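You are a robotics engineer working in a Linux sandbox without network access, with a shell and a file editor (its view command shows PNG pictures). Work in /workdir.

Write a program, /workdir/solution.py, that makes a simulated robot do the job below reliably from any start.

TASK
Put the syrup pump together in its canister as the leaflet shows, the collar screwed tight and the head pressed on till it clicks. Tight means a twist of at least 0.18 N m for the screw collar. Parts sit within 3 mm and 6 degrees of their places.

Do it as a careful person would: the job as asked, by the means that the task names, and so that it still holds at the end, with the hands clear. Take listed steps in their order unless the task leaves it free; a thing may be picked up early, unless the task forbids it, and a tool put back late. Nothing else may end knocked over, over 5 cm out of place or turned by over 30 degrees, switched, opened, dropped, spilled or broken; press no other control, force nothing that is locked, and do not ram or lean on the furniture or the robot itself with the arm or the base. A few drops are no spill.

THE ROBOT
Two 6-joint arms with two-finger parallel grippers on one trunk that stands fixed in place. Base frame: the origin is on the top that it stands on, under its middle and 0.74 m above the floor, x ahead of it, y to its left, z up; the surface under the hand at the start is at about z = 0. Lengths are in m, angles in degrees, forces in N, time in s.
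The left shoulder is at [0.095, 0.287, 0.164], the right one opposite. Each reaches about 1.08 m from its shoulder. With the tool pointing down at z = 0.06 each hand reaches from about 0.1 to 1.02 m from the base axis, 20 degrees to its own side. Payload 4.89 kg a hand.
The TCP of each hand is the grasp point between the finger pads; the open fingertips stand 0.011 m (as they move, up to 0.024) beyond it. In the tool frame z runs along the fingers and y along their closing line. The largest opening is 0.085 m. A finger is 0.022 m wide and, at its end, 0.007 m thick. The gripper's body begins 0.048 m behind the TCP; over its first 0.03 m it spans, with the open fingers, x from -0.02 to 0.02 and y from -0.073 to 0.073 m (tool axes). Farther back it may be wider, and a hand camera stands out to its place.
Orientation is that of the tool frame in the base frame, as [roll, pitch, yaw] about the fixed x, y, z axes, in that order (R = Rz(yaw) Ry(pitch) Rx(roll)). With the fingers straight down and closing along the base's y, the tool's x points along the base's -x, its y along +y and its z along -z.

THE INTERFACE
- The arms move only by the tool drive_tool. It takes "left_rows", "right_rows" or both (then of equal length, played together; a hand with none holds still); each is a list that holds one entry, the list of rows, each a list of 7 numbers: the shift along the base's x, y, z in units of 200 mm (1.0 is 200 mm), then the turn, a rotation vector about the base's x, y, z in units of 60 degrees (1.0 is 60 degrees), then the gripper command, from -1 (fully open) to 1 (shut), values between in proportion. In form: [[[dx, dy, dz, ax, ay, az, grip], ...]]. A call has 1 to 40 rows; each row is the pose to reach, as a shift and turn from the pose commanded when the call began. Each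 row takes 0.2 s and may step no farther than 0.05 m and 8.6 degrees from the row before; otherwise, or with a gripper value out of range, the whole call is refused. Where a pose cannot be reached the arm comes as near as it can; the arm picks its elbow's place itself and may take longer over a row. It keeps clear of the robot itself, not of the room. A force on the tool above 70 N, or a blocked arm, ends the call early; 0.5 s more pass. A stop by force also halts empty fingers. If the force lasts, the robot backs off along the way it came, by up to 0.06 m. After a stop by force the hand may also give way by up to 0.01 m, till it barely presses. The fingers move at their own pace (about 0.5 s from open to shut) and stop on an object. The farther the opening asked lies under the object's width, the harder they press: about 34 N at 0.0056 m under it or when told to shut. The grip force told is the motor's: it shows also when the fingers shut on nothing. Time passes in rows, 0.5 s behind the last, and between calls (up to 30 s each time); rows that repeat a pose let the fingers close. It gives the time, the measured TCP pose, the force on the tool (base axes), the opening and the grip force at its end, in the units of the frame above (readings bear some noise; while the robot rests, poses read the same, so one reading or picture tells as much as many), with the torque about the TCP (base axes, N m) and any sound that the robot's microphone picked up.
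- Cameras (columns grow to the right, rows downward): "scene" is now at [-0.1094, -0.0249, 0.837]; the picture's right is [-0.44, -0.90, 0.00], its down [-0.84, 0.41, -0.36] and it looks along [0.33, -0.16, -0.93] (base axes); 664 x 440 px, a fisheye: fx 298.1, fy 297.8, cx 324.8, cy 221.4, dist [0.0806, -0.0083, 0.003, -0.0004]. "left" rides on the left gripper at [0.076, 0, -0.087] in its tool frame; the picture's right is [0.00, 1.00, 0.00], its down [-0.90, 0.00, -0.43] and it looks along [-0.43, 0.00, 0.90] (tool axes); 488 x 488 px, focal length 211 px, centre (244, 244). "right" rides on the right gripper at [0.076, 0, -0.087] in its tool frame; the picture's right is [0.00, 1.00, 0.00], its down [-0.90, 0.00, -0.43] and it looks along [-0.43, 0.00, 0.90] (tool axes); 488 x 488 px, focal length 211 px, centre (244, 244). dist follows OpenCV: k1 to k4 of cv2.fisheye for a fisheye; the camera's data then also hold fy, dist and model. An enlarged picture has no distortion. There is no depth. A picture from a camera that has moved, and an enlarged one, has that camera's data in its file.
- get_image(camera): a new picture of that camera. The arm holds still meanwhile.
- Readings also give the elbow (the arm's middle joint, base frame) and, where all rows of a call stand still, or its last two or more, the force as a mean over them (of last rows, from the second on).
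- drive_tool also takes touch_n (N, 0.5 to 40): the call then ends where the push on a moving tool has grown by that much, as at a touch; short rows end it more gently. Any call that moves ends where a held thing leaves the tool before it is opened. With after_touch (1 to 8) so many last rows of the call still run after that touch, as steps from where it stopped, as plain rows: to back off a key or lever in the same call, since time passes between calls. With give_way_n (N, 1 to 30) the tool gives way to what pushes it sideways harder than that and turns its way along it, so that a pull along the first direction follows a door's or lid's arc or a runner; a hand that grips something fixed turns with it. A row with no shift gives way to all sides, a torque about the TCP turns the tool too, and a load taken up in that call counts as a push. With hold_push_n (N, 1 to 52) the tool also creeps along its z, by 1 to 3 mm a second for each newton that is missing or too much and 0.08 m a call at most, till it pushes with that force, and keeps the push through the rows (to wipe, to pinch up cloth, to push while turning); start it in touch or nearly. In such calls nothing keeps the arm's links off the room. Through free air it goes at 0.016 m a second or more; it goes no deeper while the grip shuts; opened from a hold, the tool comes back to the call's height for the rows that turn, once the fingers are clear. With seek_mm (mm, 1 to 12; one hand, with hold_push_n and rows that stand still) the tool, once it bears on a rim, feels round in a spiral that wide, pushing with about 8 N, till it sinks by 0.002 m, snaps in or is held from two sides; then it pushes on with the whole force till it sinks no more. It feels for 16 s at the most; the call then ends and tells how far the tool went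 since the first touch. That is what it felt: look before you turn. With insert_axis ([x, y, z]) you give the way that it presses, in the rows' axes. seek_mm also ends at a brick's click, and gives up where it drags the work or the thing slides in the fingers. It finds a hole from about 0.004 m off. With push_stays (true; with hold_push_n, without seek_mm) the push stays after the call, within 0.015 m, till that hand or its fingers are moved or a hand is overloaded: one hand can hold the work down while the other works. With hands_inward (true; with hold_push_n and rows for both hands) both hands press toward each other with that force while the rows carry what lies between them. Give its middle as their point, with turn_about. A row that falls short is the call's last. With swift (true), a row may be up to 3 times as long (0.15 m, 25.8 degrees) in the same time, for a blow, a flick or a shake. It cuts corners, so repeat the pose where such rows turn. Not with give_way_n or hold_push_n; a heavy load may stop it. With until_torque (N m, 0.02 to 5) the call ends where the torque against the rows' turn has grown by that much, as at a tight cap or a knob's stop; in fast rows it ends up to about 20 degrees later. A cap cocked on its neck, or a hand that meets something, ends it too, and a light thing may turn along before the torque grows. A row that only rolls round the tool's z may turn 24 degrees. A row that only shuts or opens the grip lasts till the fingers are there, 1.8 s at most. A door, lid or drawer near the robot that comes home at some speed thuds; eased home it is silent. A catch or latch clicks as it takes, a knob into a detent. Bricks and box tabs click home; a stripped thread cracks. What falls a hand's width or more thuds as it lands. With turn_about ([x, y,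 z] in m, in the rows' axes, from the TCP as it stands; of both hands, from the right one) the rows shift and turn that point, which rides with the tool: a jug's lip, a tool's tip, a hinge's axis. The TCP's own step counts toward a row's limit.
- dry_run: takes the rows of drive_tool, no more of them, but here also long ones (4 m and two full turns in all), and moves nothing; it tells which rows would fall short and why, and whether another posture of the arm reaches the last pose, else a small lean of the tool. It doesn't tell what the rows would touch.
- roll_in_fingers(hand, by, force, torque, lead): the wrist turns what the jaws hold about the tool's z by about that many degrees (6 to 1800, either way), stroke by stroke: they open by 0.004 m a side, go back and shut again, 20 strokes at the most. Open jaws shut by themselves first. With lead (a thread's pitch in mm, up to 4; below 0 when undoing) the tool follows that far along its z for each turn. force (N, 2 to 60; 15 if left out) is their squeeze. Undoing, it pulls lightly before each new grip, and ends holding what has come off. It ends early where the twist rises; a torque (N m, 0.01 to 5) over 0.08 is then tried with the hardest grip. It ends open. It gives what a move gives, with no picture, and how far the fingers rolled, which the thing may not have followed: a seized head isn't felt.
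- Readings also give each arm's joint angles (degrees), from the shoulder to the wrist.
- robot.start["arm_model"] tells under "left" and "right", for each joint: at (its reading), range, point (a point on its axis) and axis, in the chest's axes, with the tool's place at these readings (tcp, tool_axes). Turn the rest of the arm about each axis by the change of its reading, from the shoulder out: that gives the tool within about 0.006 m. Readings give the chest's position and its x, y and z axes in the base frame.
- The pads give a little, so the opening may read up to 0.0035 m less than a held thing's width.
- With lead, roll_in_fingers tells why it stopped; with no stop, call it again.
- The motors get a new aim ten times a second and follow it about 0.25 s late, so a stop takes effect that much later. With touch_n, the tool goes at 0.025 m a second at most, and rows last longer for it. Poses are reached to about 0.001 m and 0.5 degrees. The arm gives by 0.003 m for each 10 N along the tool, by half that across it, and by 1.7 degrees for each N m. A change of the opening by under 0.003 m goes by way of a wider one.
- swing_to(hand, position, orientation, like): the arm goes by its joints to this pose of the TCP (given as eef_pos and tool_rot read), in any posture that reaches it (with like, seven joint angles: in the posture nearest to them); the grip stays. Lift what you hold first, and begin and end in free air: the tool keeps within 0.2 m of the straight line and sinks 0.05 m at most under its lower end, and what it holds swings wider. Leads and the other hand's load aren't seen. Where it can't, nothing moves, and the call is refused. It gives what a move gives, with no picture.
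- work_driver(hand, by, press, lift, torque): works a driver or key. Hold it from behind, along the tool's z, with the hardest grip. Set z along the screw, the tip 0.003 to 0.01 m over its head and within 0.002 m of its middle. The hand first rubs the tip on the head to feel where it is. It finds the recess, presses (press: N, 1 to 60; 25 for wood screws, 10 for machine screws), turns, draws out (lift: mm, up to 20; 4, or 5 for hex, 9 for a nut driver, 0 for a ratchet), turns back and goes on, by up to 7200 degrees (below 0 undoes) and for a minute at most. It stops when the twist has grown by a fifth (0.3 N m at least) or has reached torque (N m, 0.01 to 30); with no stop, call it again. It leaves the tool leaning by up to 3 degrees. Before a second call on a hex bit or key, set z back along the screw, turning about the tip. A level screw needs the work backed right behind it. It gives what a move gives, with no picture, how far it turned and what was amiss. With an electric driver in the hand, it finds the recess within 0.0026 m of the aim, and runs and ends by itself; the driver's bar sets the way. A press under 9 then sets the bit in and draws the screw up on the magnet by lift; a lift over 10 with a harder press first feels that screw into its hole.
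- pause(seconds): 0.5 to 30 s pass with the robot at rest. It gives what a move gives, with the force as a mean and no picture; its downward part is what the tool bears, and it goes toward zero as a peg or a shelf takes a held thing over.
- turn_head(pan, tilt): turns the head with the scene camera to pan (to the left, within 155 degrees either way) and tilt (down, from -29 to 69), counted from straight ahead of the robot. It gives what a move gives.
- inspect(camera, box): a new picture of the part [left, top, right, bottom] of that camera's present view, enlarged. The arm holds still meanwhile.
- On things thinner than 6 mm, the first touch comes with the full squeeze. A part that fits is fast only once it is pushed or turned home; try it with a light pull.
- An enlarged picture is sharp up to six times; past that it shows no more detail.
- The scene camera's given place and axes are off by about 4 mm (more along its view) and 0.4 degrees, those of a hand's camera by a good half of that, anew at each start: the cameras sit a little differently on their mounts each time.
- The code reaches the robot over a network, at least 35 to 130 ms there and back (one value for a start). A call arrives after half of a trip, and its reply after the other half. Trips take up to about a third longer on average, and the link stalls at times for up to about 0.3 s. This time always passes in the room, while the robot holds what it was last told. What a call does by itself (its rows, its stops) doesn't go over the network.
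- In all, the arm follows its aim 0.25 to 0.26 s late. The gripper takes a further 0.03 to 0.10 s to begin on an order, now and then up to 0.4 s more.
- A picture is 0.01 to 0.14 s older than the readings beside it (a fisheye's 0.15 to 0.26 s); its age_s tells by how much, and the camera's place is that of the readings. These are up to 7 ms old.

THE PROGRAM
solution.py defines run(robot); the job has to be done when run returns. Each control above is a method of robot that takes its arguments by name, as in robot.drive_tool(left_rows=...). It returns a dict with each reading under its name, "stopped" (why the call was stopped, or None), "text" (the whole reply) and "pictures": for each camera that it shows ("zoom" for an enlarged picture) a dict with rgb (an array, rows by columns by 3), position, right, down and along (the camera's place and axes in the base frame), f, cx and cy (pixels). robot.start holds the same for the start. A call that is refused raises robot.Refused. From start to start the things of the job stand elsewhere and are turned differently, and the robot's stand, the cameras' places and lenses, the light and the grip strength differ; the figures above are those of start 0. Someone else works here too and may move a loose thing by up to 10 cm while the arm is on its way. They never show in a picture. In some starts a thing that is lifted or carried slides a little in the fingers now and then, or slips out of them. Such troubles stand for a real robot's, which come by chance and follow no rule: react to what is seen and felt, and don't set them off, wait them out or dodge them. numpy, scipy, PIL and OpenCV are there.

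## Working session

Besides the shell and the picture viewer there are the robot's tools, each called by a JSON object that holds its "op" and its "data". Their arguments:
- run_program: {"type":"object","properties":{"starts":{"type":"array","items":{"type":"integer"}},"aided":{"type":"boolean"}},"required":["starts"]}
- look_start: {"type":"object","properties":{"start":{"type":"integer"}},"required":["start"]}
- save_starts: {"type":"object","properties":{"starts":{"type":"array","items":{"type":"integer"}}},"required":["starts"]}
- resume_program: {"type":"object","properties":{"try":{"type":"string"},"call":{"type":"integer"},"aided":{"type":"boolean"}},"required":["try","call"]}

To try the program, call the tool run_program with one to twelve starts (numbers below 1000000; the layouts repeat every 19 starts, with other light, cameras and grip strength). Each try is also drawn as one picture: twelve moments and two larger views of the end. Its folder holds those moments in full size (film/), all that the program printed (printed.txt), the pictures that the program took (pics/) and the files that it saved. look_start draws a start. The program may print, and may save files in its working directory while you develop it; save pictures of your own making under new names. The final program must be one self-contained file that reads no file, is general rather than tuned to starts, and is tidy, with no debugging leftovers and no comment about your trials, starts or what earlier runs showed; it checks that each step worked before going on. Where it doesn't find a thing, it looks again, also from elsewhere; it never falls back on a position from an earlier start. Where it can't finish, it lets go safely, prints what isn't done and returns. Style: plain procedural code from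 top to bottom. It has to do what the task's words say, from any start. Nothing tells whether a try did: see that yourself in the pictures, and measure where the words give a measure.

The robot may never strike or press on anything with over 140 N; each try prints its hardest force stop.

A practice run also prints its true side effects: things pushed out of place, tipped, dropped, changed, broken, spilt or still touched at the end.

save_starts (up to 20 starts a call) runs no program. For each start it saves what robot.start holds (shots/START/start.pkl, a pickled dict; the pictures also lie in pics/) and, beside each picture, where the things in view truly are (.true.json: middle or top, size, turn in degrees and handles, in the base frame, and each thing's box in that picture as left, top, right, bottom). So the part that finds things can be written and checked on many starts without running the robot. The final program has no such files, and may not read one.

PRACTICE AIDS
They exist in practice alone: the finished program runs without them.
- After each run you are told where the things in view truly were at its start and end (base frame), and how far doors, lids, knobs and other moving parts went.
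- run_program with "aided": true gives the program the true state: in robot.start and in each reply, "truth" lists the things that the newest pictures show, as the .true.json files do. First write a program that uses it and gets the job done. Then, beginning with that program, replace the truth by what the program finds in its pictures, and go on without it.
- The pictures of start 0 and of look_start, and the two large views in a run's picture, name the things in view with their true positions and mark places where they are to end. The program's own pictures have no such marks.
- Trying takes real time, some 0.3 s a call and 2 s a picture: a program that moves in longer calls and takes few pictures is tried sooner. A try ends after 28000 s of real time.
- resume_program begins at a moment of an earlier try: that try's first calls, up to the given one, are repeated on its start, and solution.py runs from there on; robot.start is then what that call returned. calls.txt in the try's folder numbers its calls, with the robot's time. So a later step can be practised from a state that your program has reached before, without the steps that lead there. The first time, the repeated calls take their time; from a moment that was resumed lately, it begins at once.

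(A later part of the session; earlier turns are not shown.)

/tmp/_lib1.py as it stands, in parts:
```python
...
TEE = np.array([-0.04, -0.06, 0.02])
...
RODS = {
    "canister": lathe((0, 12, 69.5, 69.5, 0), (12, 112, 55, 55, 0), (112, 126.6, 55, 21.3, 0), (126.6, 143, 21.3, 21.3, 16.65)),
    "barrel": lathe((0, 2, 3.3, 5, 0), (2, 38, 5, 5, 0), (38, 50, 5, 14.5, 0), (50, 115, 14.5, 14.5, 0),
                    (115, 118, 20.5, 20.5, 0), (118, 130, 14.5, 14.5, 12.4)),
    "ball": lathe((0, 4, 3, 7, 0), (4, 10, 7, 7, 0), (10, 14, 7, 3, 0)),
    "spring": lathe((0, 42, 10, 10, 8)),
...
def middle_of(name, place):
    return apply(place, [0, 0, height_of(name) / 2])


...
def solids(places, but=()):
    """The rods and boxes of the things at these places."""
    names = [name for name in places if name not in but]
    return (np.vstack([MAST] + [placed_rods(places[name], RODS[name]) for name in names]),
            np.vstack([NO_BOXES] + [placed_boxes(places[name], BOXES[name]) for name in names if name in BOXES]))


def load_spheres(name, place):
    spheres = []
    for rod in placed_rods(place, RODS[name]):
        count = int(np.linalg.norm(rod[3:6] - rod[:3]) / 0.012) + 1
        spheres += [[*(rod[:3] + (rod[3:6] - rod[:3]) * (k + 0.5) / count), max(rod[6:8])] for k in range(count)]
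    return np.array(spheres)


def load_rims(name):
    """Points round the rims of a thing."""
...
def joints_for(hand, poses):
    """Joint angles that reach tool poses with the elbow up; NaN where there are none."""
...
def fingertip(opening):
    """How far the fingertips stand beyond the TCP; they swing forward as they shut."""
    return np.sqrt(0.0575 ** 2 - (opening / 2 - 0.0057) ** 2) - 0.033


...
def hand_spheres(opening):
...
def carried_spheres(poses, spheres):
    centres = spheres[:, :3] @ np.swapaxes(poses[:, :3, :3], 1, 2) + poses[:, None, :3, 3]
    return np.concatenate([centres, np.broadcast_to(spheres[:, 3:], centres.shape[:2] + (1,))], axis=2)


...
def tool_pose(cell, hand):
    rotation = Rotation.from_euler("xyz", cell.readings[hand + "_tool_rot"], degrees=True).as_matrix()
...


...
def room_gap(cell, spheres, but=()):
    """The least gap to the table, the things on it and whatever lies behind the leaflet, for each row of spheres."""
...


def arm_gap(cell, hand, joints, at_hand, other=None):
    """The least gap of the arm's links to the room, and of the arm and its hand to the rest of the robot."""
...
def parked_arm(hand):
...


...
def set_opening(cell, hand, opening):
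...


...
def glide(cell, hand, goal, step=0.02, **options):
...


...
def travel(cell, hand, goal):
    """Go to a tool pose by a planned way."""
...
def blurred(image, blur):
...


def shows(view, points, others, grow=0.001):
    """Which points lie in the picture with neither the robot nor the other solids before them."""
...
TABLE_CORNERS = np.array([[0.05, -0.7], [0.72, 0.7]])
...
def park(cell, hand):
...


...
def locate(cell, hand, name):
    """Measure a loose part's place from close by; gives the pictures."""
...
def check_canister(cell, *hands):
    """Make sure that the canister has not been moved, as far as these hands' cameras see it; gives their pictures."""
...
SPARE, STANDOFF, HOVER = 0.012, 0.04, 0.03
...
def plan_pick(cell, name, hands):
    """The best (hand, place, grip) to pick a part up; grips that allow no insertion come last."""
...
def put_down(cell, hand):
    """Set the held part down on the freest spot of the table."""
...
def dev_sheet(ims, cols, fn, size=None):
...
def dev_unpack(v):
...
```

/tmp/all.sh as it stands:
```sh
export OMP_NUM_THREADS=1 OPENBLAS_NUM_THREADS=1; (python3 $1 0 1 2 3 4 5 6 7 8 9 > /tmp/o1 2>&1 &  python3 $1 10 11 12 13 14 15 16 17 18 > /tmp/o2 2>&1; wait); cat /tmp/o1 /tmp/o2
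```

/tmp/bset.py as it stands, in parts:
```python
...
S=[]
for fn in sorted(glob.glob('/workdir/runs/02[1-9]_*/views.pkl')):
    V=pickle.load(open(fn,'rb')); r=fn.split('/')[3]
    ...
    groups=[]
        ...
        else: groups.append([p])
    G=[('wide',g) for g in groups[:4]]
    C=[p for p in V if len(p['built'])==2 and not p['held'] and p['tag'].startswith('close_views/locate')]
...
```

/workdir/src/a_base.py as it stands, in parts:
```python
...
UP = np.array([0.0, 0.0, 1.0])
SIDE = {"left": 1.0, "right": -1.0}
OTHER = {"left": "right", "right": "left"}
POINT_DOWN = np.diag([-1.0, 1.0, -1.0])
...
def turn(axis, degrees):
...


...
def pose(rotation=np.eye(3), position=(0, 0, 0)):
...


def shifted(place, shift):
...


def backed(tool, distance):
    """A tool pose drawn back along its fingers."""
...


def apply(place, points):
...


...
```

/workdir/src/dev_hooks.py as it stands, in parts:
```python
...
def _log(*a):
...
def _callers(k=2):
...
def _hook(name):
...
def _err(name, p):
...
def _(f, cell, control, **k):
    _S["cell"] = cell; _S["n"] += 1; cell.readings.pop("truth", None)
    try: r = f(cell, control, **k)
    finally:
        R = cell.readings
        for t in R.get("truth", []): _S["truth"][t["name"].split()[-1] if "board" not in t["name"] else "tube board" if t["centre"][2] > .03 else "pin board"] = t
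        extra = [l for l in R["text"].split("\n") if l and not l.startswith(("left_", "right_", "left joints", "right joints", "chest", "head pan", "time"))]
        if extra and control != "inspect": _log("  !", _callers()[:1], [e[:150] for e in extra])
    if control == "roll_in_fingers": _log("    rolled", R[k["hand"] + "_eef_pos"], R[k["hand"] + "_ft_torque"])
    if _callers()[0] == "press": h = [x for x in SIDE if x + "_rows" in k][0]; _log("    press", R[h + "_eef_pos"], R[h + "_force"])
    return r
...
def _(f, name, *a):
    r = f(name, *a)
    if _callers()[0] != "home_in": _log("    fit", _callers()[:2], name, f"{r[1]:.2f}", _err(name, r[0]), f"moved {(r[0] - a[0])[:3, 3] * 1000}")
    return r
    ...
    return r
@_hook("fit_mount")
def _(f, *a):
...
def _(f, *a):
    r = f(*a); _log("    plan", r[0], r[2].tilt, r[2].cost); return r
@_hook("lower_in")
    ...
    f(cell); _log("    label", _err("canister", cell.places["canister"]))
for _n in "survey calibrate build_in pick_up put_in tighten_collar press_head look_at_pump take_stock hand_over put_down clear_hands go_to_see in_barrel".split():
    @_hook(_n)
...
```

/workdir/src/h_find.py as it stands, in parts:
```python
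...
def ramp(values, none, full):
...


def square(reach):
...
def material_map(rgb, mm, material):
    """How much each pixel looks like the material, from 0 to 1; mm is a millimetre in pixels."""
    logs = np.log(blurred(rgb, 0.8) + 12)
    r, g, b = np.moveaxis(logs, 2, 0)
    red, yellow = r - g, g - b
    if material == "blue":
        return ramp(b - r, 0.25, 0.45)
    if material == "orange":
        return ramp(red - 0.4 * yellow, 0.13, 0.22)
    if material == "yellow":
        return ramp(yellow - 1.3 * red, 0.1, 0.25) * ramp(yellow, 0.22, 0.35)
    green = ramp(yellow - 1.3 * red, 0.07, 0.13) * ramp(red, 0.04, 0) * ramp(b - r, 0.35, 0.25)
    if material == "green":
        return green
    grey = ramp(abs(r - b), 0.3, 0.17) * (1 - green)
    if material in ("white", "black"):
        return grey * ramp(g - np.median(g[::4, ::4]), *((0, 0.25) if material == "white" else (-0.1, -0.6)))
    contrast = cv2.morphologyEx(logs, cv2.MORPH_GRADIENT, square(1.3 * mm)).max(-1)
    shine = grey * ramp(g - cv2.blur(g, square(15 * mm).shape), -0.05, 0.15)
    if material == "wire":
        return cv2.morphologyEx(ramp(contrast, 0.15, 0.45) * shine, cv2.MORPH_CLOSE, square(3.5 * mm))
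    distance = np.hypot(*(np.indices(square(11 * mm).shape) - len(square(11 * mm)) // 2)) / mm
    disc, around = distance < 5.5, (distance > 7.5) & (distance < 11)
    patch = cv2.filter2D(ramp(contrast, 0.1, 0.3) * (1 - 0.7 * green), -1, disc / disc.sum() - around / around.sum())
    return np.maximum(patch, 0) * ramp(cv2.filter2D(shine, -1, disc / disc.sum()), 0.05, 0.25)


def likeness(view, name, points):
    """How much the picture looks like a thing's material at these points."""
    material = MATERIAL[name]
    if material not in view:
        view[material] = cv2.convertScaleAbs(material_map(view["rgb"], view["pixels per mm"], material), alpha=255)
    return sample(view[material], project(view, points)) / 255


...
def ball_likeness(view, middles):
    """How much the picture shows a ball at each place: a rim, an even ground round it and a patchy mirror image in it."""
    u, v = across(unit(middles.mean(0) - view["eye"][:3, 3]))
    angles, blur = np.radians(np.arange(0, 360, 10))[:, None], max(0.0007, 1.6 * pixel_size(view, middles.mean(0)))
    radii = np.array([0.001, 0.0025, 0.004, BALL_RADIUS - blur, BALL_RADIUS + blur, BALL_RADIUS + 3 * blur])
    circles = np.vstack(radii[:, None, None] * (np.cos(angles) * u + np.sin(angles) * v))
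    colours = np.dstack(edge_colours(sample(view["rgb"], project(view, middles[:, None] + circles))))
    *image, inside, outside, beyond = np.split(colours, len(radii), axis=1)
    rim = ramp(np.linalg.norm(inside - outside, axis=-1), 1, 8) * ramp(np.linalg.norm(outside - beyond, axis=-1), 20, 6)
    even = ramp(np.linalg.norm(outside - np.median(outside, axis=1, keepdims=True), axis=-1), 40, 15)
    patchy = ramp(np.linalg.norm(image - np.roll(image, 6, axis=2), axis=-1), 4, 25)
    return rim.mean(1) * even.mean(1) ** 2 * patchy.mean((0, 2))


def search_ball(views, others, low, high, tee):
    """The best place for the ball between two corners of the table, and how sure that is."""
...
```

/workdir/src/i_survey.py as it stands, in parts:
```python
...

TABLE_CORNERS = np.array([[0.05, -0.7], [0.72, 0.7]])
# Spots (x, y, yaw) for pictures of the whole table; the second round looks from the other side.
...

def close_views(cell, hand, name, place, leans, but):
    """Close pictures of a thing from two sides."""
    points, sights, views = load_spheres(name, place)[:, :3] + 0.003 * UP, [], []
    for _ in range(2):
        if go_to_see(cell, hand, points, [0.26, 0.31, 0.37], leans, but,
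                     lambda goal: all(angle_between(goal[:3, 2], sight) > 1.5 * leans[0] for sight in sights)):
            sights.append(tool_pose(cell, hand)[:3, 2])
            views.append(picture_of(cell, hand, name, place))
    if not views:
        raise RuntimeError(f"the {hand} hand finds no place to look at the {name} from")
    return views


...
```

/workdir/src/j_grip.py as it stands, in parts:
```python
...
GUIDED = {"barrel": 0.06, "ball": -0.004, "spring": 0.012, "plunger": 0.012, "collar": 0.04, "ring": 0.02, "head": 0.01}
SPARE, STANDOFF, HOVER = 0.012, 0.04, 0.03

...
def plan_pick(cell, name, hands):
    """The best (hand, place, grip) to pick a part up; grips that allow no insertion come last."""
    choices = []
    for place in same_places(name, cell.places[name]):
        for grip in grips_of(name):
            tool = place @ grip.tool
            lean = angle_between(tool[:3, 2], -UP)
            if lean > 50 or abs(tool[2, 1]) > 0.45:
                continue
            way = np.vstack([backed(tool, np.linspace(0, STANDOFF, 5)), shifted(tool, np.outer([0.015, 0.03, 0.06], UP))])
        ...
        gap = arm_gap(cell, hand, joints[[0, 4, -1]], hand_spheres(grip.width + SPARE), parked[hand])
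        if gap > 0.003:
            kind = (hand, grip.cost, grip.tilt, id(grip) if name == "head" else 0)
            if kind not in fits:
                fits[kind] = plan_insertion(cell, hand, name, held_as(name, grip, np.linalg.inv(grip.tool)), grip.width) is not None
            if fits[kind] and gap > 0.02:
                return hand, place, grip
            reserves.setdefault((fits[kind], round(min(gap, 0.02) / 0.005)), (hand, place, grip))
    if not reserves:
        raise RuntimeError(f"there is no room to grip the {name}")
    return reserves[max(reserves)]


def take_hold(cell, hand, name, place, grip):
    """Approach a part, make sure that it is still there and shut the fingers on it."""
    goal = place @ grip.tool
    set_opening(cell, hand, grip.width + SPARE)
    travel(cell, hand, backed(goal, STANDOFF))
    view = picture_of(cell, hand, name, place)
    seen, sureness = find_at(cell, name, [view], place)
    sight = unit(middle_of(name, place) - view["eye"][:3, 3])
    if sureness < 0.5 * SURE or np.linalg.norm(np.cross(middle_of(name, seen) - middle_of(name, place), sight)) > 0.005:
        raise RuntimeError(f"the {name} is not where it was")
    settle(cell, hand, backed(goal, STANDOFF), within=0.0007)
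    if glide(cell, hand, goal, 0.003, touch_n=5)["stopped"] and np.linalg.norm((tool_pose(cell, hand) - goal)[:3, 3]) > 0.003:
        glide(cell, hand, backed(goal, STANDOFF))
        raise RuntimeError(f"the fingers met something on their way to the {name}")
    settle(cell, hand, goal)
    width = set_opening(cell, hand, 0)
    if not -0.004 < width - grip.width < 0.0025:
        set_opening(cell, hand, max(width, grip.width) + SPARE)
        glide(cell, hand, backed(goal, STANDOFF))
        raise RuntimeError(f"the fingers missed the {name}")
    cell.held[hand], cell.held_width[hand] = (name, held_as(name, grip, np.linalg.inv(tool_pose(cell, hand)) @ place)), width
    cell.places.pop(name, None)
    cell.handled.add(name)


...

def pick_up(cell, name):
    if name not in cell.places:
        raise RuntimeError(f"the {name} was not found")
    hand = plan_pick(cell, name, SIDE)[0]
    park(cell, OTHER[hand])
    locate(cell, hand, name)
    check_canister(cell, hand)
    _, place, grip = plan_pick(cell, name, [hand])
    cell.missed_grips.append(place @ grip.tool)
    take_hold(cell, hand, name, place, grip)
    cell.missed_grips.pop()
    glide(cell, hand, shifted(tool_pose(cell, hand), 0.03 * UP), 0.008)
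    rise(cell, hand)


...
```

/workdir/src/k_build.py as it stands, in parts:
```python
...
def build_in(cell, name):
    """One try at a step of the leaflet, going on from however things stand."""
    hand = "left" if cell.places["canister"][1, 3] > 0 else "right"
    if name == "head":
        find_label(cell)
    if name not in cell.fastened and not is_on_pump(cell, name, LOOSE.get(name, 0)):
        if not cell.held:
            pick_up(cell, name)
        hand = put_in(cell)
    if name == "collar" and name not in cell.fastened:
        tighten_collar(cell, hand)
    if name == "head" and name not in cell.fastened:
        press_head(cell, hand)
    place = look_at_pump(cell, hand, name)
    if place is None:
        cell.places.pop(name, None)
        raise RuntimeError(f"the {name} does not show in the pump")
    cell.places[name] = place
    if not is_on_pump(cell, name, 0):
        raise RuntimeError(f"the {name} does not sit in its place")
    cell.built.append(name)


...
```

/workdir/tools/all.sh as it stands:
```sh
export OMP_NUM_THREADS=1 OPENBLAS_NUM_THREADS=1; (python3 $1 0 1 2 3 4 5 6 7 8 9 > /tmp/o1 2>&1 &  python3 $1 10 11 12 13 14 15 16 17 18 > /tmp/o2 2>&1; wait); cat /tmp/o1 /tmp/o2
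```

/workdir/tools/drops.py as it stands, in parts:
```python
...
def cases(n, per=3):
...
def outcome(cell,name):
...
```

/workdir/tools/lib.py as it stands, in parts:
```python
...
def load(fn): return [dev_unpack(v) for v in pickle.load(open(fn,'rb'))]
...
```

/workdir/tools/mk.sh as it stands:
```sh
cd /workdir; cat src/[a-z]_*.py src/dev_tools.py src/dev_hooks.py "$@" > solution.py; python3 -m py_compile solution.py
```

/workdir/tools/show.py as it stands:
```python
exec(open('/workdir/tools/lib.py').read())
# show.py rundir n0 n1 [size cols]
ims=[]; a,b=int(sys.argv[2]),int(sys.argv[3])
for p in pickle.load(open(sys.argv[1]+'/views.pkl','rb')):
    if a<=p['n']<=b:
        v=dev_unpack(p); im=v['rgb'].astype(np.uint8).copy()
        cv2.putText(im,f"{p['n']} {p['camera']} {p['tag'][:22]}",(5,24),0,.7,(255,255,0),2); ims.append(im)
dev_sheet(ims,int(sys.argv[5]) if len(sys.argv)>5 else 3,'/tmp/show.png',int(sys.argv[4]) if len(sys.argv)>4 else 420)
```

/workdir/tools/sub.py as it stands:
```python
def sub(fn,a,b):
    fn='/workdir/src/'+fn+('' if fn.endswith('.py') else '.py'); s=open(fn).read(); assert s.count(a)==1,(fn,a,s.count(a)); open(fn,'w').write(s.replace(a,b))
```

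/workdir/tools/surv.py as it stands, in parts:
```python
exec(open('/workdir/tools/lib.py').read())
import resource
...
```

```bash
cd /workdir; python3 - <<'E'
exec(open('tools/sub.py').read())
sub('i_survey',"[[0.05, -0.7], [0.72, 0.7]]","[[-0.02, -0.7], [0.72, 0.7]]")
sub('j_grip','''    """The best (hand, place, grip) to pick a part up; grips that allow no insertion come last."""''','''    """The best (hand, place, grip) to pick a part up, or None; grips that allow no insertion come last."""''')
sub('j_grip','''    if not reserves:
        raise RuntimeError(f"there is no room to grip the {name}")
    return reserves[max(reserves)]
''','''    return reserves[max(reserves)] if reserves else None


def plan_nudge(cell, name):
    """A hand and its poses (over the start, start, end, over the end) to push a part into the open."""
    body, at_hand = load_spheres(name, cell.places[name]), hand_spheres(0)
    middle, floor = body[:, :3].mean(0), apply(cell.places[name], load_rims(name))[:, 2].min()
    headings = []
    for heading in range(0, 360, 10):
        shifts = pose(position=np.outer(np.linspace(0, NUDGE, 8), turn(UP, heading)[:, 0]))
        gaps = room_gap(cell, carried_spheres(shifts, body), [name])
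        above = np.insert(apply(shifts[-1], middle + np.outer([0.02, 0.09], UP)), 3, 0, axis=1)
        if gaps.min() > gaps[0] - 0.002:
            headings.append((room_gap(cell, above[:, None], [name]).sum(), heading))
    for (_, heading), lean, aside in product(sorted(headings, reverse=True), (10, 25, 40), (0, -0.005, 0.005)):
        ahead, left, _ = turn(UP, heading).T
        behind = middle + aside * left + (((body[:, :3] - middle) @ ahead - body[:, 3]).min() - 0.016) * ahead
        for bearing, roll in product(range(0, 360, 30), range(0, 360, 90)):
            start = backed(pose(turn(UP, bearing) @ turn([0, 1, 0], lean) @ turn(UP, heading + roll - bearing) @ POINT_DOWN, behind), fingertip(0))
            start[2, 3] += floor + 0.003 - (apply(start, at_hand[:, :3])[:, 2] - at_hand[:, 3]).min()
            stroke = shifted(start, np.outer(np.linspace(0, NUDGE, 8), ahead))
            way = np.array([backed(start, STANDOFF), *stroke, backed(stroke[-1], STANDOFF)])
            if room_gap(cell, carried_spheres(way[:2], at_hand)).min() > 0.001 < room_gap(cell, carried_spheres(way, at_hand), [name]).min():
                for hand in SIDE:
                    joints = joints_for(hand, way)
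                    if np.ptp(joints, axis=0).max() < 45 and arm_gap(cell, hand, joints, at_hand, parked_arm(OTHER[hand])) > 0.01:
                        return hand, way[[0, 1, -2, -1]]
    raise RuntimeError(f"there is no room to grip the {name}")


def nudge(cell, name):
    """Push a part that lies too close to something out into the open, with the shut fingertips."""
    hand, way = plan_nudge(cell, name)
    park(cell, OTHER[hand])
    set_opening(cell, hand, 0)
    travel(cell, hand, way[0])
    if not glide(cell, hand, way[1], 0.003, touch_n=4)["stopped"]:
        glide(cell, hand, way[2], 0.003, touch_n=4)
    glide(cell, hand, backed(tool_pose(cell, hand), STANDOFF), 0.008)
''')
sub('j_grip',"SPARE, STANDOFF, HOVER = 0.012, 0.04, 0.03","SPARE, STANDOFF, HOVER, NUDGE = 0.012, 0.04, 0.03, 0.07")
sub('j_grip','''    hand = plan_pick(cell, name, SIDE)[0]
    park(cell, OTHER[hand])
    locate(cell, hand, name)
    check_canister(cell, hand)
    _, place, grip = plan_pick(cell, name, [hand])
''','''    plan = plan_pick(cell, name, SIDE)
    hand = plan[0] if plan else nearer_hand(cell, name)
    park(cell, OTHER[hand])
    locate(cell, hand, name)
    check_canister(cell, hand)
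    plan = plan_pick(cell, name, [hand]) or plan_pick(cell, name, [OTHER[hand]])
    if plan is None:
        nudge(cell, name)
        raise RuntimeError(f"the {name} had to be pushed free")
    hand, place, grip = plan
    park(cell, OTHER[hand])
''')
sub('j_grip','''def pick_up(cell, name):''','''def nearer_hand(cell, name):
    return "left" if cell.places[name][1, 3] > 0 else "right"


def pick_up(cell, name):''')
sub('k_build','''    hand = "left" if cell.places["canister"][1, 3] > 0 else "right"
''','''    hand = nearer_hand(cell, "canister")
''')
E
cat > /tmp/nd.py <<'E'
import sys; sys.path.insert(0,'/workdir/tools'); from drops import *
bad={(int(l.split()[0]),int(l.split()[1])) for l in open('/tmp/drops.txt') if 'NOGRIP' in l}
for n in map(int,sys.argv[1:]):
    if not any(b[0]==n for b in bad): continue
    for i,(cell,name,tilt,p) in enumerate(cases(n)):
        if (n,i) in bad:
            t0=time.time()
            try:
                h,way=plan_nudge(cell,name); cell.places[name]=shifted(p,.9*(way[2]-way[1])[:3,3]); print(n,i,name,h,way[1][:3,2],f'{time.time()-t0:.0f}s',outcome(cell,name),flush=True)
            except RuntimeError as e: print(n,i,e,time.time()-t0,flush=True)
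E
time bash tools/all.sh /tmp/nd.py
```

```text
0 11 plunger right [-0.  -0.6 -0.8] 5s direct
1 12 collar left [ 0.2 -0.4 -0.9] 5s direct
3 5 ball left [-0.3 -0.6 -0.8] 5s direct
3 7 spring left [ 0.3  0.6 -0.8] 3s direct
3 16 there is no room to grip the ring 7.173651456832886
4 10 plunger left [ 0.2  0.4 -0.9] 1s direct
4 15 there is no room to grip the ring 2.907978057861328
5 10 there is no room to grip the plunger 1.3353452682495117
7 4 ball left [-0.6  0.  -0.8] 7s direct
7 7 spring left [-0.4  0.  -0.9] 6s direct
8 4 ball left [ 0.2 -0.1 -1. ] 5s direct
16 3 ball left [ 0.1 -0.2 -1. ] 7s direct
18 4 ball left [-0.6  0.  -0.8] 7s direct
real	1m16.617s
user	1m33.411s
sys	0m4.417s
```

```bash
cd /workdir; cat > src/dev_drop2.py <<'E'

import os as _os
_RNG = np.random.default_rng(list(_os.urandom(4)))
_TODROP = {"ball", str(_RNG.choice(["spring", "plunger", "ring"]))}
_TOPUT = {str(_RNG.choice(["barrel", "collar", "head", "plunger"]))}
_NOPRESS = [_RNG.random() < .6]
@_hook("put_in")
def _(f, cell):
    (hand, (name, in_hand)), = cell.held.items()
    if name in _TODROP:
        _TODROP.discard(name); park(cell, OTHER[hand]); now = tool_pose(cell, hand); can = cell.places["canister"][:3, 3]
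        to = can + turn(UP, SIDE[hand] * _RNG.uniform(70, 130))[:, 0] * (.072 + RODS[name][:, 6].max())
        travel(cell, hand, shifted(now, (to - middle_of(name, now @ in_hand)) * [1, 1, 0] + .02 * UP))
        _log("  TESTDROP", name); set_opening(cell, hand, cell.held_width[hand] + .012); set_opening(cell, hand, 0)
    if name in _TOPUT:
        _TOPUT.discard(name); put_down(cell, hand); raise RuntimeError("TEST put down " + name)
    return f(cell)
@_hook("press")
def _(f, cell, hand, *a):
    if _NOPRESS[0]: _NOPRESS[0] = False; print("TEST no press"); return False
    return f(cell, hand, *a)
E
sed -i 's/r = f(\*a); _log("    plan", r\[0\], r\[2\].tilt, r\[2\].cost); return r/r = f(*a); _log("    plan", r and (r[0], r[2].tilt, round(float(r[2].cost), 1))); return r/; s/clear_hands go_to_see in_barrel/clear_hands go_to_see in_barrel nudge/' src/dev_hooks.py
python3 - <<'E'
exec(open('/workdir/tools/sub.py').read())
sub('dev_hooks','''    if _callers()[0] != "home_in": _log''','''    if _callers()[0] not in ("home_in", "measure_load"): _log''')
sub('dev_hooks','''@_hook("fit_mount")''','''@_hook("measure_load")
def _(f, cell, hand, *a):
    r = f(cell, hand, *a); n, ih = cell.held[hand]; _log("    load", _callers()[:1], n, len(r), _err(n, tool_pose(cell, hand) @ ih)); return r
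@_hook("fit_mount")''')
sub('dev_hooks','''"head pan", "time"))]''','''"head pan", "time", "stops so far"))]''')
E
bash tools/mk.sh src/dev_drop2.py
```

```text
(no output)
```

{"op": "run_program", "data": {"starts": [19,22,31,24,32], "aided": true}}

```text
start 19: the program ran to its end; ended at 1373 s after 829 calls; force stops 0; side effects: none; picture: runs/026_start19/film.png
truly, at the start (base frame, m): syrup canister middle [0.372, 0.05, 0.072], turned -165.0 degrees; pump barrel middle [0.374, 0.18, 0.015], turned 80.0 degrees; steel spring middle [0.131, 0.205, 0.021], turned 9.0 degrees; pump plunger middle [0.462, 0.159, 0.009], turned -178.0 degrees; portion ring middle [0.431, -0.07, 0.007], turned 164.0 degrees; screw collar middle [0.247, -0.198, 0.025], turned 158.0 degrees; pump head middle [0.223, -0.104, 0.015], turned -99.0 degrees; leaflet middle [0.592, 0.103, 0.133], turned -91.0 degrees; parts board middle [0.308, -0.259, 0.017], turned -102.0 degrees; parts board middle [0.358, 0.32, 0.042], turned -90.0 degrees
truly, at the end (base frame, m): syrup canister middle [0.372, 0.049, 0.072], turned -167.0 degrees; pump barrel middle [0.373, 0.049, 0.093], turned -39.0 degrees; pump plunger middle [0.373, 0.049, 0.172], turned -91.0 degrees; portion ring middle [0.373, 0.049, 0.169], turned 61.0 degrees; screw collar middle [0.372, 0.049, 0.146], turned -91.0 degrees; pump head middle [0.366, 0.077, 0.212], turned -167.0 degrees
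Trouble: the ball slipped out of the fingers.
Trouble: the ball had to be pushed free.
Trouble: the ball was not found.
Trouble: the plunger slipped out of the fingers.
Trouble: TEST put down plunger.
Trouble: the head is not where it was.
TEST no press
The pump is put together.

start 22: the program ran to its end; ended at 1188 s after 645 calls; force stops 0; side effects: none; picture: runs/026_start22/film.png
truly, at the start (base frame, m): syrup canister middle [0.4, 0.022, 0.072], turned -3.0 degrees; pump barrel middle [0.419, 0.232, 0.022], turned 86.0 degrees; steel spring middle [0.226, 0.091, 0.021], turned 146.0 degrees; pump plunger middle [0.276, 0.071, 0.038], turned -94.0 degrees; portion ring middle [0.246, -0.051, 0.007], turned -113.0 degrees; screw collar middle [0.235, -0.28, 0.025], turned -60.0 degrees; pump head middle [0.461, -0.311, 0.018], turned 60.0 degrees; leaflet middle [0.602, 0.103, 0.133], turned -93.0 degrees; parts board middle [0.307, -0.271, 0.017], turned -77.0 degrees; parts board middle [0.341, 0.334, 0.042], turned -94.0 degrees
truly, at the end (base frame, m): syrup canister middle [0.4, 0.022, 0.072], turned -3.0 degrees; pump barrel middle [0.4, 0.023, 0.093], turned 108.0 degrees; pump plunger middle [0.4, 0.022, 0.172], turned -56.0 degrees; portion ring middle [0.4, 0.022, 0.169], turned -16.0 degrees; screw collar middle [0.4, 0.022, 0.146], turned -56.0 degrees; pump head middle [0.398, -0.006, 0.212], turned -3.0 degrees
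Trouble: the ball slipped out of the fingers.
Trouble: the ball had to be pushed free.
Trouble: the ring slipped out of the fingers.
Trouble: TEST put down head.
The pump is put together.

start 31: the program ran to its end; ended at 547 s after 367 calls; force stops 0; side effects: none; picture: runs/026_start31/film.png
truly, at the start (base frame, m): syrup canister middle [0.296, -0.026, 0.072], turned 111.0 degrees; pump barrel middle [0.217, 0.155, 0.023], turned 62.0 degrees; steel spring middle [0.428, 0.245, 0.029], turned -47.0 degrees; pump plunger middle [0.422, 0.305, 0.046], turned 170.0 degrees; portion ring middle [0.376, -0.251, 0.015], turned -3.0 degrees; screw collar middle [0.2, -0.277, 0.021], turned -63.0 degrees; pump head middle [0.266, -0.203, 0.017], turned -163.0 degrees; leaflet middle [0.607, -0.059, 0.133], turned -87.0 degrees; parts board middle [0.348, -0.34, 0.017], turned -82.0 degrees
truly, at the end (base frame, m): syrup canister middle [0.296, -0.026, 0.072], turned 111.0 degrees; pump barrel middle [0.296, -0.024, 0.093], turned -135.0 degrees; valve ball middle [0.29, 0.054, 0.007], turned -94.0 degrees; steel spring middle [0.428, 0.245, 0.029], turned -47.0 degrees; pump plunger middle [0.422, 0.305, 0.046], turned 170.0 degrees; portion ring middle [0.376, -0.251, 0.015], turned -3.0 degrees; screw collar middle [0.2, -0.277, 0.021], turned -63.0 degrees; pump head middle [0.266, -0.203, 0.017], turned -163.0 degrees
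Trouble: the ball slipped out of the fingers.
Trouble: the ball is not where it was.
Trouble: the ball is not where it was.
Trouble: the ball is not where it was.
Trouble: the ball is not where it was.
Trouble: the ball is not where it was.
Giving up, as the step failed again and again. Not done: ball, spring, plunger, collar, ring, head.

start 24: the program ran to its end; ended at 533 s after 360 calls; force stops 0; side effects: none; picture: runs/026_start24/film.png
truly, at the start (base frame, m): syrup canister middle [0.394, 0.07, 0.072], turned -7.0 degrees; pump barrel middle [0.192, 0.233, 0.017], turned 136.0 degrees; steel spring middle [0.366, 0.244, 0.029], turned 82.0 degrees; pump plunger middle [0.287, 0.271, 0.046], turned 172.0 degrees; portion ring middle [0.406, -0.127, 0.015], turned 127.0 degrees; screw collar middle [0.444, -0.278, 0.025], turned 87.0 degrees; pump head middle [0.284, -0.201, 0.023], turned 120.0 degrees; leaflet middle [0.601, 0.112, 0.133], turned -94.0 degrees; parts board middle [0.338, -0.193, 0.017], turned -87.0 degrees; parts board middle [0.31, 0.343, 0.042], turned -106.0 degrees
truly, at the end (base frame, m): syrup canister middle [0.394, 0.07, 0.072], turned -7.0 degrees; pump barrel middle [0.395, 0.07, 0.093], turned 21.0 degrees; valve ball middle [0.348, 0.141, 0.007], turned -48.0 degrees; steel spring middle [0.366, 0.244, 0.029], turned 82.0 degrees; pump plunger middle [0.287, 0.271, 0.046], turned 172.0 degrees; portion ring middle [0.406, -0.127, 0.015], turned 127.0 degrees; screw collar middle [0.444, -0.278, 0.025], turned 87.0 degrees; pump head middle [0.284, -0.201, 0.023], turned 120.0 degrees
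Trouble: the ball slipped out of the fingers.
Trouble: the ball is not where it was.
Trouble: the ball is not where it was.
Trouble: the ball had to be pushed free.
Trouble: the ball is not where it was.
Trouble: the ball is not where it was.
Giving up, as the step failed again and again. Not done: ball, spring, plunger, collar, ring, head.

start 32: the program ran to its end; ended at 591 s after 410 calls; force stops 0; side effects: none; picture: runs/026_start32/film.png
truly, at the start (base frame, m): syrup canister middle [0.347, -0.041, 0.072], turned 15.0 degrees; pump barrel middle [0.452, 0.269, 0.022], turned 178.0 degrees; valve ball middle [0.326, 0.225, 0.027], turned -90.0 degrees; steel spring middle [0.41, 0.372, 0.029], turned -155.0 degrees; pump plunger middle [0.279, 0.125, 0.038], turned -166.0 degrees; portion ring middle [0.379, -0.367, 0.015], turned -117.0 degrees; screw collar middle [0.297, -0.196, 0.025], turned 104.0 degrees; pump head middle [0.231, -0.341, 0.023], turned -64.0 degrees; leaflet middle [0.607, -0.018, 0.133], turned -92.0 degrees; parts board middle [0.366, 0.285, 0.042], turned -90.0 degrees; parts board middle [0.338, -0.278, 0.017], turned -87.0 degrees
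truly, at the end (base frame, m): syrup canister middle [0.347, -0.041, 0.072], turned 15.0 degrees; pump barrel middle [0.347, -0.041, 0.093], turned 146.0 degrees; valve ball middle [0.308, 0.027, 0.007], turned -90.0 degrees; steel spring middle [0.41, 0.372, 0.029], turned -155.0 degrees; pump plunger middle [0.279, 0.125, 0.038], turned -166.0 degrees; portion ring middle [0.379, -0.367, 0.015], turned -117.0 degrees; screw collar middle [0.297, -0.196, 0.025], turned 104.0 degrees; pump head middle [0.231, -0.341, 0.023], turned -64.0 degrees
Trouble: TEST put down barrel.
Trouble: the ball slipped out of the fingers.
Trouble: the ball is not where it was.
Trouble: the ball is not where it was.
Trouble: the ball is not where it was.
Trouble: the ball is not where it was.
Trouble: the ball is not where it was.
Giving up, as the step failed again and again. Not done: ball, spring, plunger, collar, ring, head.
```

```bash
cd /workdir; for s in 19 22 31 24 32; do echo "== $s"; grep -E "TESTDROP| ball [0-9]|TROUBLE|nudge|False" runs/026_start$s/log.txt | grep -v "find_between \['find_at" | sed -n '/TESTDROP/,$p' | sed -n 3,11p | cut -c1-130; done; cat > /tmp/v.py <<'E'
exec(open('/workdir/tools/lib.py').read())
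ims=[]
for s in (19,22,31,24,32):
    V=pickle.load(open(f'runs/026_start{s}/views.pkl','rb')); V=[p for p in V if len(p['built'])==2 and not p['held'] and p['tag'].split('/')[0] in('close_views','take_hold') and p['places']['ball'][2,3]<.01]
    for p in V[:4]:
        im=dev_unpack(p)['rgb'].copy(); cv2.putText(im,f"{s} {p['n']} {p['tag'][:6]}",(3,24),0,.9,(255,255,0),2); ims.append(im)
dev_sheet(ims,8,'/tmp/show.png',210)
E
python3 /tmp/v.py
```

```text
== 19
 184   280     find_between ['survey'] ball 0.18 at [492.  -88.5   6. ] tilt 0.0 err [ 126.  -216.5   -1. ] ttilt 2
 216   317     find_between ['survey'] ball 0.31 at [363. 129.   6.] tilt 0.0 err [-3.  1. -1.] ttilt 2
 223   334     find_at ['locate'] ball 0.00 None
 223   334     find_between ['locate'] ball 0.41 at [364.5 127.    6. ] tilt 0.0 err [-1.5 -1.  -1. ] ttilt 2
 224   334 nudge ball
 232   371   TROUBLE the ball had to be pushed free ['pick_up']
 265   399     find_at ['survey'] ball 0.00 None
 265   399     find_between ['survey'] ball 0.17 at [492. -79.   6.] tilt 0.0 err [ 143. -205.   -1.] ttilt 133
 297   436     find_between ['survey'] ball 0.13 at [ 135.5 -405.     6. ] tilt 0.0 err [-213.5 -531.    -1. ] ttilt 133
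== 22
 183   290     find_between ['survey'] ball 0.35 at [352.5  85.5   6. ] tilt 0.0 err [-1.5  0.5 -1. ] ttilt 1
 191   318     find_at ['locate'] ball 0.31 at [354.   84.5   6. ] tilt 0.0 err [-0.  -0.5 -1. ] ttilt 1
 191   318     find_between ['locate'] ball 0.31 at [354.   84.5   6. ] tilt 0.0 err [-0.  -0.5 -1. ] ttilt 1
 192   318 nudge ball
 197   346   TROUBLE the ball had to be pushed free ['pick_up']
 229   371     find_at ['survey'] ball 0.00 None
 229   371     find_between ['survey'] ball 0.42 at [377.5 102.    6. ] tilt 0.0 err [-1.5  0.  -1. ] ttilt 110
 237   398     find_at ['locate'] ball 0.40 at [378.5 102.    6. ] tilt 0.0 err [-0.5  0.  -1. ] ttilt 110
 237   398     find_between ['locate'] ball 0.40 at [378.5 102.    6. ] tilt 0.0 err [-0.5  0.  -1. ] ttilt 110
== 31
 177   280     find_between ['survey'] ball 0.41 at [289.5  54.5   6. ] tilt 0.0 err [-0.5  0.5 -1. ] ttilt 0
 184   300     find_at ['locate'] ball 0.41 at [289.   53.5   6. ] tilt 0.0 err [-1.  -0.5 -1. ] ttilt 0
 184   300     find_between ['locate'] ball 0.41 at [289.   53.5   6. ] tilt 0.0 err [-1.  -0.5 -1. ] ttilt 0
 189   311     find_at ['take_hold'] ball 0.00 None
 189   311   TROUBLE the ball is not where it was ['pick_up', 'take_hold']
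 221   340     find_at ['survey'] ball 0.41 at [289.5  54.5   6. ] tilt 0.0 err [-0.5  0.5 -1. ] ttilt 0
 228   359     find_at ['locate'] ball 0.38 at [289.5  54.    6. ] tilt 0.0 err [-0.5  0.  -1. ] ttilt 0
 228   359     find_between ['locate'] ball 0.38 at [289.   53.5   6. ] tilt 0.0 err [-1.  -0.5 -1. ] ttilt 0
 232   365     find_at ['take_hold'] ball 0.00 None
== 24
 179   270     find_between ['survey'] ball 0.31 at [368.5 144.5   6. ] tilt 0.0 err [-0.5  0.5 -1. ] ttilt 6
 187   298     find_at ['locate'] ball 0.00 None
 187   298     find_between ['locate'] ball 0.00 None
 187   298   TROUBLE the ball is not where it was ['pick_up', 'locate']
 218   318     find_between ['survey'] ball 0.30 at [368.5 144.5   6. ] tilt 0.0 err [-0.5  0.5 -1. ] ttilt 6
 226   344     find_at ['locate'] ball 0.00 None
 226   344     find_between ['locate'] ball 0.00 None
 226   344   TROUBLE the ball is not where it was ['pick_up', 'locate']
 257   364     find_between ['survey'] ball 0.30 at [368.5 144.5   6. ] tilt 0.0 err [-0.5  0.5 -1. ] ttilt 6
== 32
 243   377     find_between ['survey'] ball 0.40 at [308.  27.   6.] tilt 0.0 err [-0.  0. -1.] ttilt 1
 251   400     find_at ['locate'] ball 0.00 None
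 251   400     find_between ['locate'] ball 0.00 None
 251   400   TROUBLE the ball is not where it was ['pick_up', 'locate']
 282   422     find_between ['survey'] ball 0.38 at [308.   26.5   6. ] tilt 0.0 err [-0.  -0.5 -1. ] ttilt 1
 290   448     find_at ['locate'] ball 0.00 None
 290   448     find_between ['locate'] ball 0.00 None
 290   448   TROUBLE the ball is not where it was ['pick_up', 'locate']
 321   468     find_between ['survey'] ball 0.38 at [308.  27.   6.] tilt 0.0 err [-0.  0. -1.] ttilt 1
```

View /tmp/show.png

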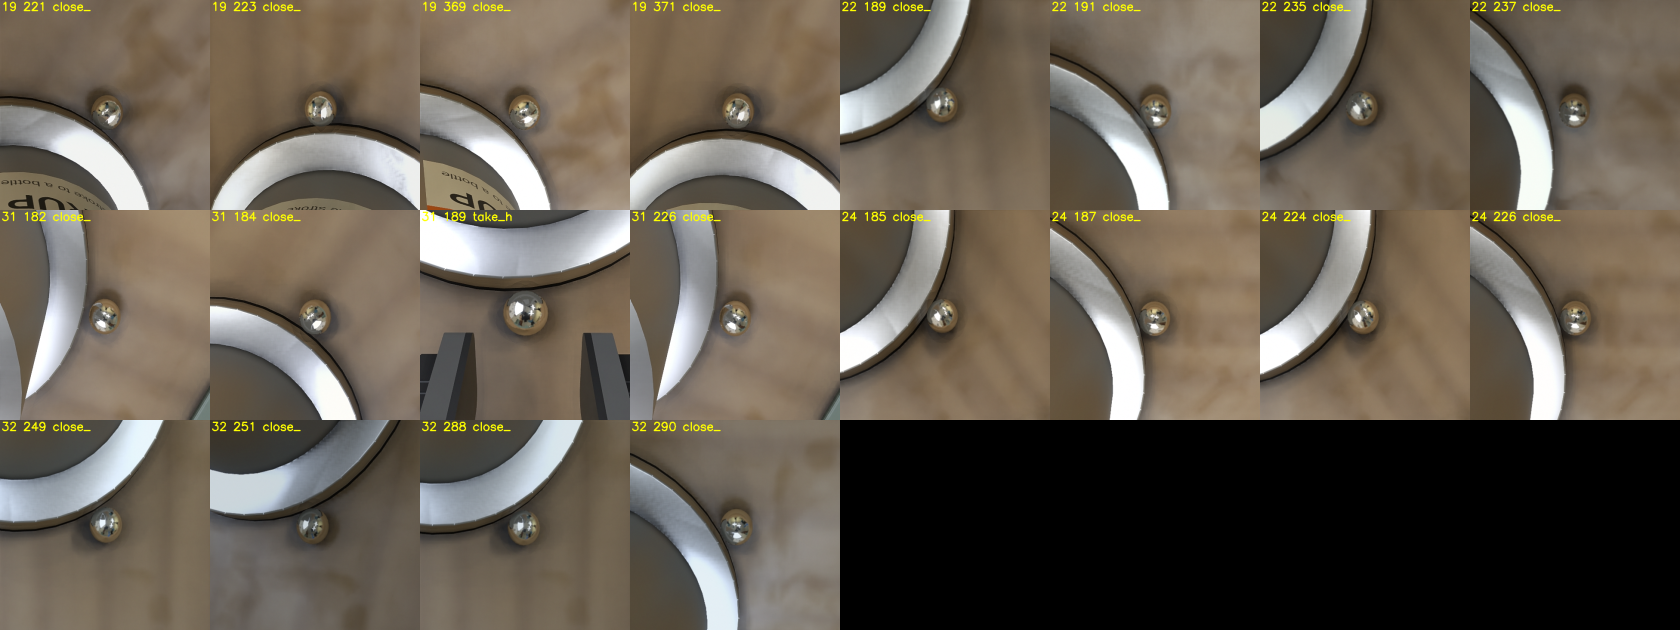

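```bash
cd /workdir; python3 - <<'E'
exec(open('tools/sub.py').read())
s=open('src/h_find.py').read()
a=s.index('    contrast = cv2.morphologyEx(logs'); b=s.index('def likeness')
s=s[:a]+'''    if material == "mirror":
        corners = cv2.cornerMinEigenVal(blurred(g, 0.6 * mm), len(square(4 * mm)))
        return ramp(mm * np.sqrt(np.abs(corners)), 0, 0.16)
    contrast = cv2.morphologyEx(logs, cv2.MORPH_GRADIENT, square(1.3 * mm)).max(-1)
    shine = grey * ramp(g - cv2.blur(g, square(15 * mm).shape), -0.05, 0.15)
    return cv2.morphologyEx(ramp(contrast, 0.15, 0.45) * shine, cv2.MORPH_CLOSE, square(3.5 * mm))


'''+s[b:]
open('src/h_find.py','w').write(s)
E
sed -i 's/groups\[:4\]/groups[:3]/; s/02\[1-9\]_/02[4-9]_/' /tmp/bset.py; python3 /tmp/bset.py
cat > /tmp/b3.py <<'E'
exec(open('/workdir/tools/lib.py').read())
S=pickle.load(open('/workdir/tools/balls.pkl','rb'))[int(int(sys.argv[1])>5)::2]
for r,kind,g,places,t in S:
    views=[dev_unpack(p) for p in g]; others=solids(places,['ball']); tee=apply(places['tube board'],TEE)
    box_=TABLE_CORNERS if kind=='wide' else places['ball'][:2,3]+np.array([[-1],[1]])*(.045 if kind=='close' else .008)
    p,s=search_ball(views,others,*box_,tee); o=''
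    if t:
        c=np.array(t)[None]+.002*UP; o=np.array([likeness(v,'ball',c)[0]*100 for v in views if shows(v,c,others)[0]]).round()
    print(f"{kind:5s} {'none' if not t else 'tee' if t[2]>.02 else 'table'} {s:.2f} {r} {g[0]['n']}", (p[:3,3]-t)[:2]*1000 if t and p is not None else '',o)
E
time bash tools/all.sh /tmp/b3.py | sort > /tmp/b1.txt; grep " table" /tmp/b1.txt; for k in "close tee" "near  tee" "wide  tee"; do grep "$k" /tmp/b1.txt | head -3; done; grep none /tmp/b1.txt | tail -3
```

```text
109
close table 0.15 025_start31 257 [213.5  88.5] []
close table 0.31 026_start22 189 [-0.  -0.5] [100. 100.]
close table 0.38 025_start26 194 [0.5 0.5] [100. 100.]
close table 0.38 026_start31 226 [-1. -1.] [100. 100.]
close table 0.38 026_start31 314 [-0.5  0.5] [100. 100.]
close table 0.38 026_start31 358 [-0.5 -0.5] [100. 100.]
close table 0.39 026_start32 366 [ 1.  -0.5] [100. 100.]
close table 0.40 025_start37 188 [ 0.5 -1. ] [100. 100.]
close table 0.40 026_start19 369 [-0.5  0.5] [100. 100.]
close table 0.40 026_start24 185 [ 0.5 -0.5] [100. 100.]
close table 0.40 026_start31 270 [-1.  -0.5] [100. 100.]
close table 0.40 026_start32 249 [-0.  0.] [100. 100.]
close table 0.41 026_start22 235 [-0.5  0. ] [100. 100.]
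close table 0.41 026_start24 224 [0.5 0.5] [100. 100.]
close table 0.41 026_start31 182 [-1.  -0.5] [100. 100.]
close table 0.41 026_start32 327 [-0.  0.] [100. 100.]
close table 0.42 026_start19 221 [-1.5 -1. ] [100. 100.]
close table 0.42 026_start24 263 [0.5 0.5] [100. 100.]
close table 0.43 026_start32 288 [-0.  0.] [100. 100.]
close table 0.48 025_start31 217 [1. 0.] [100. 100.]
close table 0.49 025_start31 311 [0. 0.] [100. 100.]
close table 0.49 025_start31 351 [1.  0.5] [100. 100.]
close table 0.53 026_start24 309 [-0.  -0.5] [100. 100.]
close table 0.54 026_start24 352 [-0. -1.] [100. 100.]
near  table 0.17 025_start31 263 [211.   89.5] []
near  table 0.18 026_start31 232 [-0.5  0.5] [100.]
near  table 0.18 026_start31 320 [-0.5  0.5] [100.]
near  table 0.33 025_start37 194 [-1.  -0.5] [100.]
near  table 0.35 026_start19 376 [-0.5  0. ] [100.]
near  table 0.36 026_start31 277 [-1.  0.] [100.]
near  table 0.37 026_start24 315 [ 2.5 -5.5] [100.]
near  table 0.38 025_start26 200 [ 0.  -0.5] [100.]
near  table 0.39 026_start31 189 [-1.  0.] [100.]
near  table 0.46 026_start22 241 [-0.  0.] [100.]
wide  table 0.18 025_start22 196 [349. 467.] []
wide  table 0.19 025_start22 161 [ 446.5 -221. ] []
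wide  table 0.24 026_start19 193 [-3.  1.] [100.]
wide  table 0.30 026_start24 196 [-0.5  0.5] [100. 100.]
wide  table 0.31 026_start24 157 [-0.5  0.5] [100. 100.]
wide  table 0.32 026_start19 162 [-2.5  1.5] [100. 100.]
wide  table 0.35 026_start22 161 [-1.5  0.5] [100. 100. 100.]
wide  table 0.40 026_start32 221 [-0.  0.] [100. 100. 100.]
wide  table 0.41 026_start31 155 [-1.   0.5] [100. 100.]
wide  table 0.41 026_start31 199 [-0.5  0.5] [100. 100.]
wide  table 0.42 026_start22 207 [-1.5  0. ] [100. 100. 100.]
wide  table 0.43 025_start26 166 [-0.5  0. ] [ 94. 100. 100.  91.]
wide  table 0.44 025_start37 160 [-0.  -1.5] [ 88. 100. 100. 100.]
wide  table 0.46 025_start19 203 [-1.5  0. ] [100.  98. 100.]
wide  table 0.46 025_start31 154 [-0.  0.] [100. 100.]
wide  table 0.46 025_start31 189 [-0.   0.5] [100. 100.]
wide  table 0.47 025_start19 168 [-1.5 -0.5] [100. 100. 100.]
close tee 0.37 025_start26 135 [-0.5  1. ] [100. 100.]
close tee 0.41 024_start18 138 [0.5 1. ] [100. 100.]
close tee 0.42 024_start17 128 [-0.5  0.5] [100. 100.]
near  tee 0.21 024_start9 143 [0.5 0.5] [100.]
near  tee 0.31 025_start37 135 [-1.5 -0.5] [100.]
near  tee 0.37 024_start17 135 [-0.5  0. ] [100.]
wide  tee 0.40 024_start10 63 [-1.   0.5] [100.  95.  90.]
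wide  tee 0.41 024_start14 65 [ 1. -1.] [100. 100.  98.]
wide  tee 0.42 024_start17 62 [-0.  -0.5] [100. 100. 100.]
wide  none 0.20 024_start9 291  
wide  none 0.23 024_start10 335  
wide  none 0.25 025_start26 311  
real	0m48.851s
user	1m30.206s
sys	0m3.847s
```

```bash
cd /workdir; python3 - <<'E'
exec(open('tools/sub.py').read())
sub('h_find',"0, 0.16)","0, 0.35)")
sub('h_find',"return rim.mean(1) * even.mean(1) ** 2 * patchy.mean((0, 2))","return 1.4 * rim.mean(1) * (even.mean(1) * patchy.mean((0, 2))) ** 2")
E
time bash tools/all.sh /tmp/b3.py | sort > /tmp/b1.txt; for k in "close table" "near  table" "wide  table" "close tee" "near  tee" "wide  tee"; do grep "$k" /tmp/b1.txt | head -5; done; grep none /tmp/b1.txt | tail -3; grep -E "\[ ?-?[2-9]\.|[ -][2-9]\.[0-9 ]\] \[" /tmp/b1.txt; python3 tools/show.py runs/026_start24 315 315 300 1
```

```text
close table 0.08 025_start31 257 [202.5  87. ] []
close table 0.35 026_start22 189 [-0.  0.] [89. 91.]
close table 0.43 025_start26 194 [0.5 0.5] [84. 84.]
close table 0.43 025_start37 188 [ 0.5 -1. ] [85. 91.]
close table 0.43 026_start22 235 [-0.5  0. ] [ 91. 100.]
near  table 0.17 025_start31 263 [198.5  87. ] []
near  table 0.19 026_start31 232 [-0.5  0.5] [100.]
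near  table 0.21 026_start31 320 [-0.   0.5] [100.]
near  table 0.37 025_start37 194 [-1.  -0.5] [86.]
near  table 0.42 026_start24 315 [ 2.  -5.5] [100.]
wide  table 0.21 025_start22 161 [ 444.5 -222. ] []
wide  table 0.21 025_start22 196 [ 444. -222.] []
wide  table 0.25 026_start19 193 [-4.5  3. ] [46.]
wide  table 0.31 026_start24 157 [-0.5  0. ] [56. 58.]
wide  table 0.31 026_start24 196 [-1.5  0. ] [59. 53.]
close tee 0.43 025_start26 135 [-0.5  1. ] [84. 86.]
close tee 0.46 024_start18 138 [0. 1.] [82. 83.]
close tee 0.48 024_start13 130 [ 1.  -0.5] [86. 84.]
close tee 0.49 024_start17 128 [-0.5  0.5] [89. 89.]
close tee 0.49 024_start9 137 [1. 0.] [79. 80.]
near  tee 0.22 024_start9 143 [ 0.5 -0.5] [92.]
near  tee 0.36 025_start22 142 [ 0. -1.] [98.]
near  tee 0.36 025_start37 135 [-1.5  0. ] [89.]
near  tee 0.44 025_start31 136 [0.5 1.5] [100.]
near  tee 0.45 026_start19 137 [-1. -1.] [90.]
wide  tee 0.38 024_start10 63 [-1.   0.5] [47. 44. 41.]
wide  tee 0.39 024_start14 65 [ 1. -1.] [53. 54. 45.]
wide  tee 0.41 024_start18 66 [-1.5  1. ] [40. 42. 52.]
wide  tee 0.42 024_start17 62 [-0.  -0.5] [48. 50. 56.]
wide  tee 0.42 025_start19 64 [-2.  1.] [51. 45. 49.]
wide  none 0.17 024_start9 291  
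wide  none 0.19 025_start26 311  
wide  none 0.19 025_start37 291  
near  table 0.42 026_start24 315 [ 2.  -5.5] [100.]
near  table 0.45 026_start19 376 [-2.5  2. ] [100.]
wide  table 0.25 026_start19 193 [-4.5  3. ] [46.]
wide  table 0.32 026_start19 162 [-3.   0.5] [69. 58.]
wide  tee 0.42 025_start19 64 [-2.  1.] [51. 45. 49.]
real	0m40.504s
user	1m7.933s
sys	0m4.074s
```

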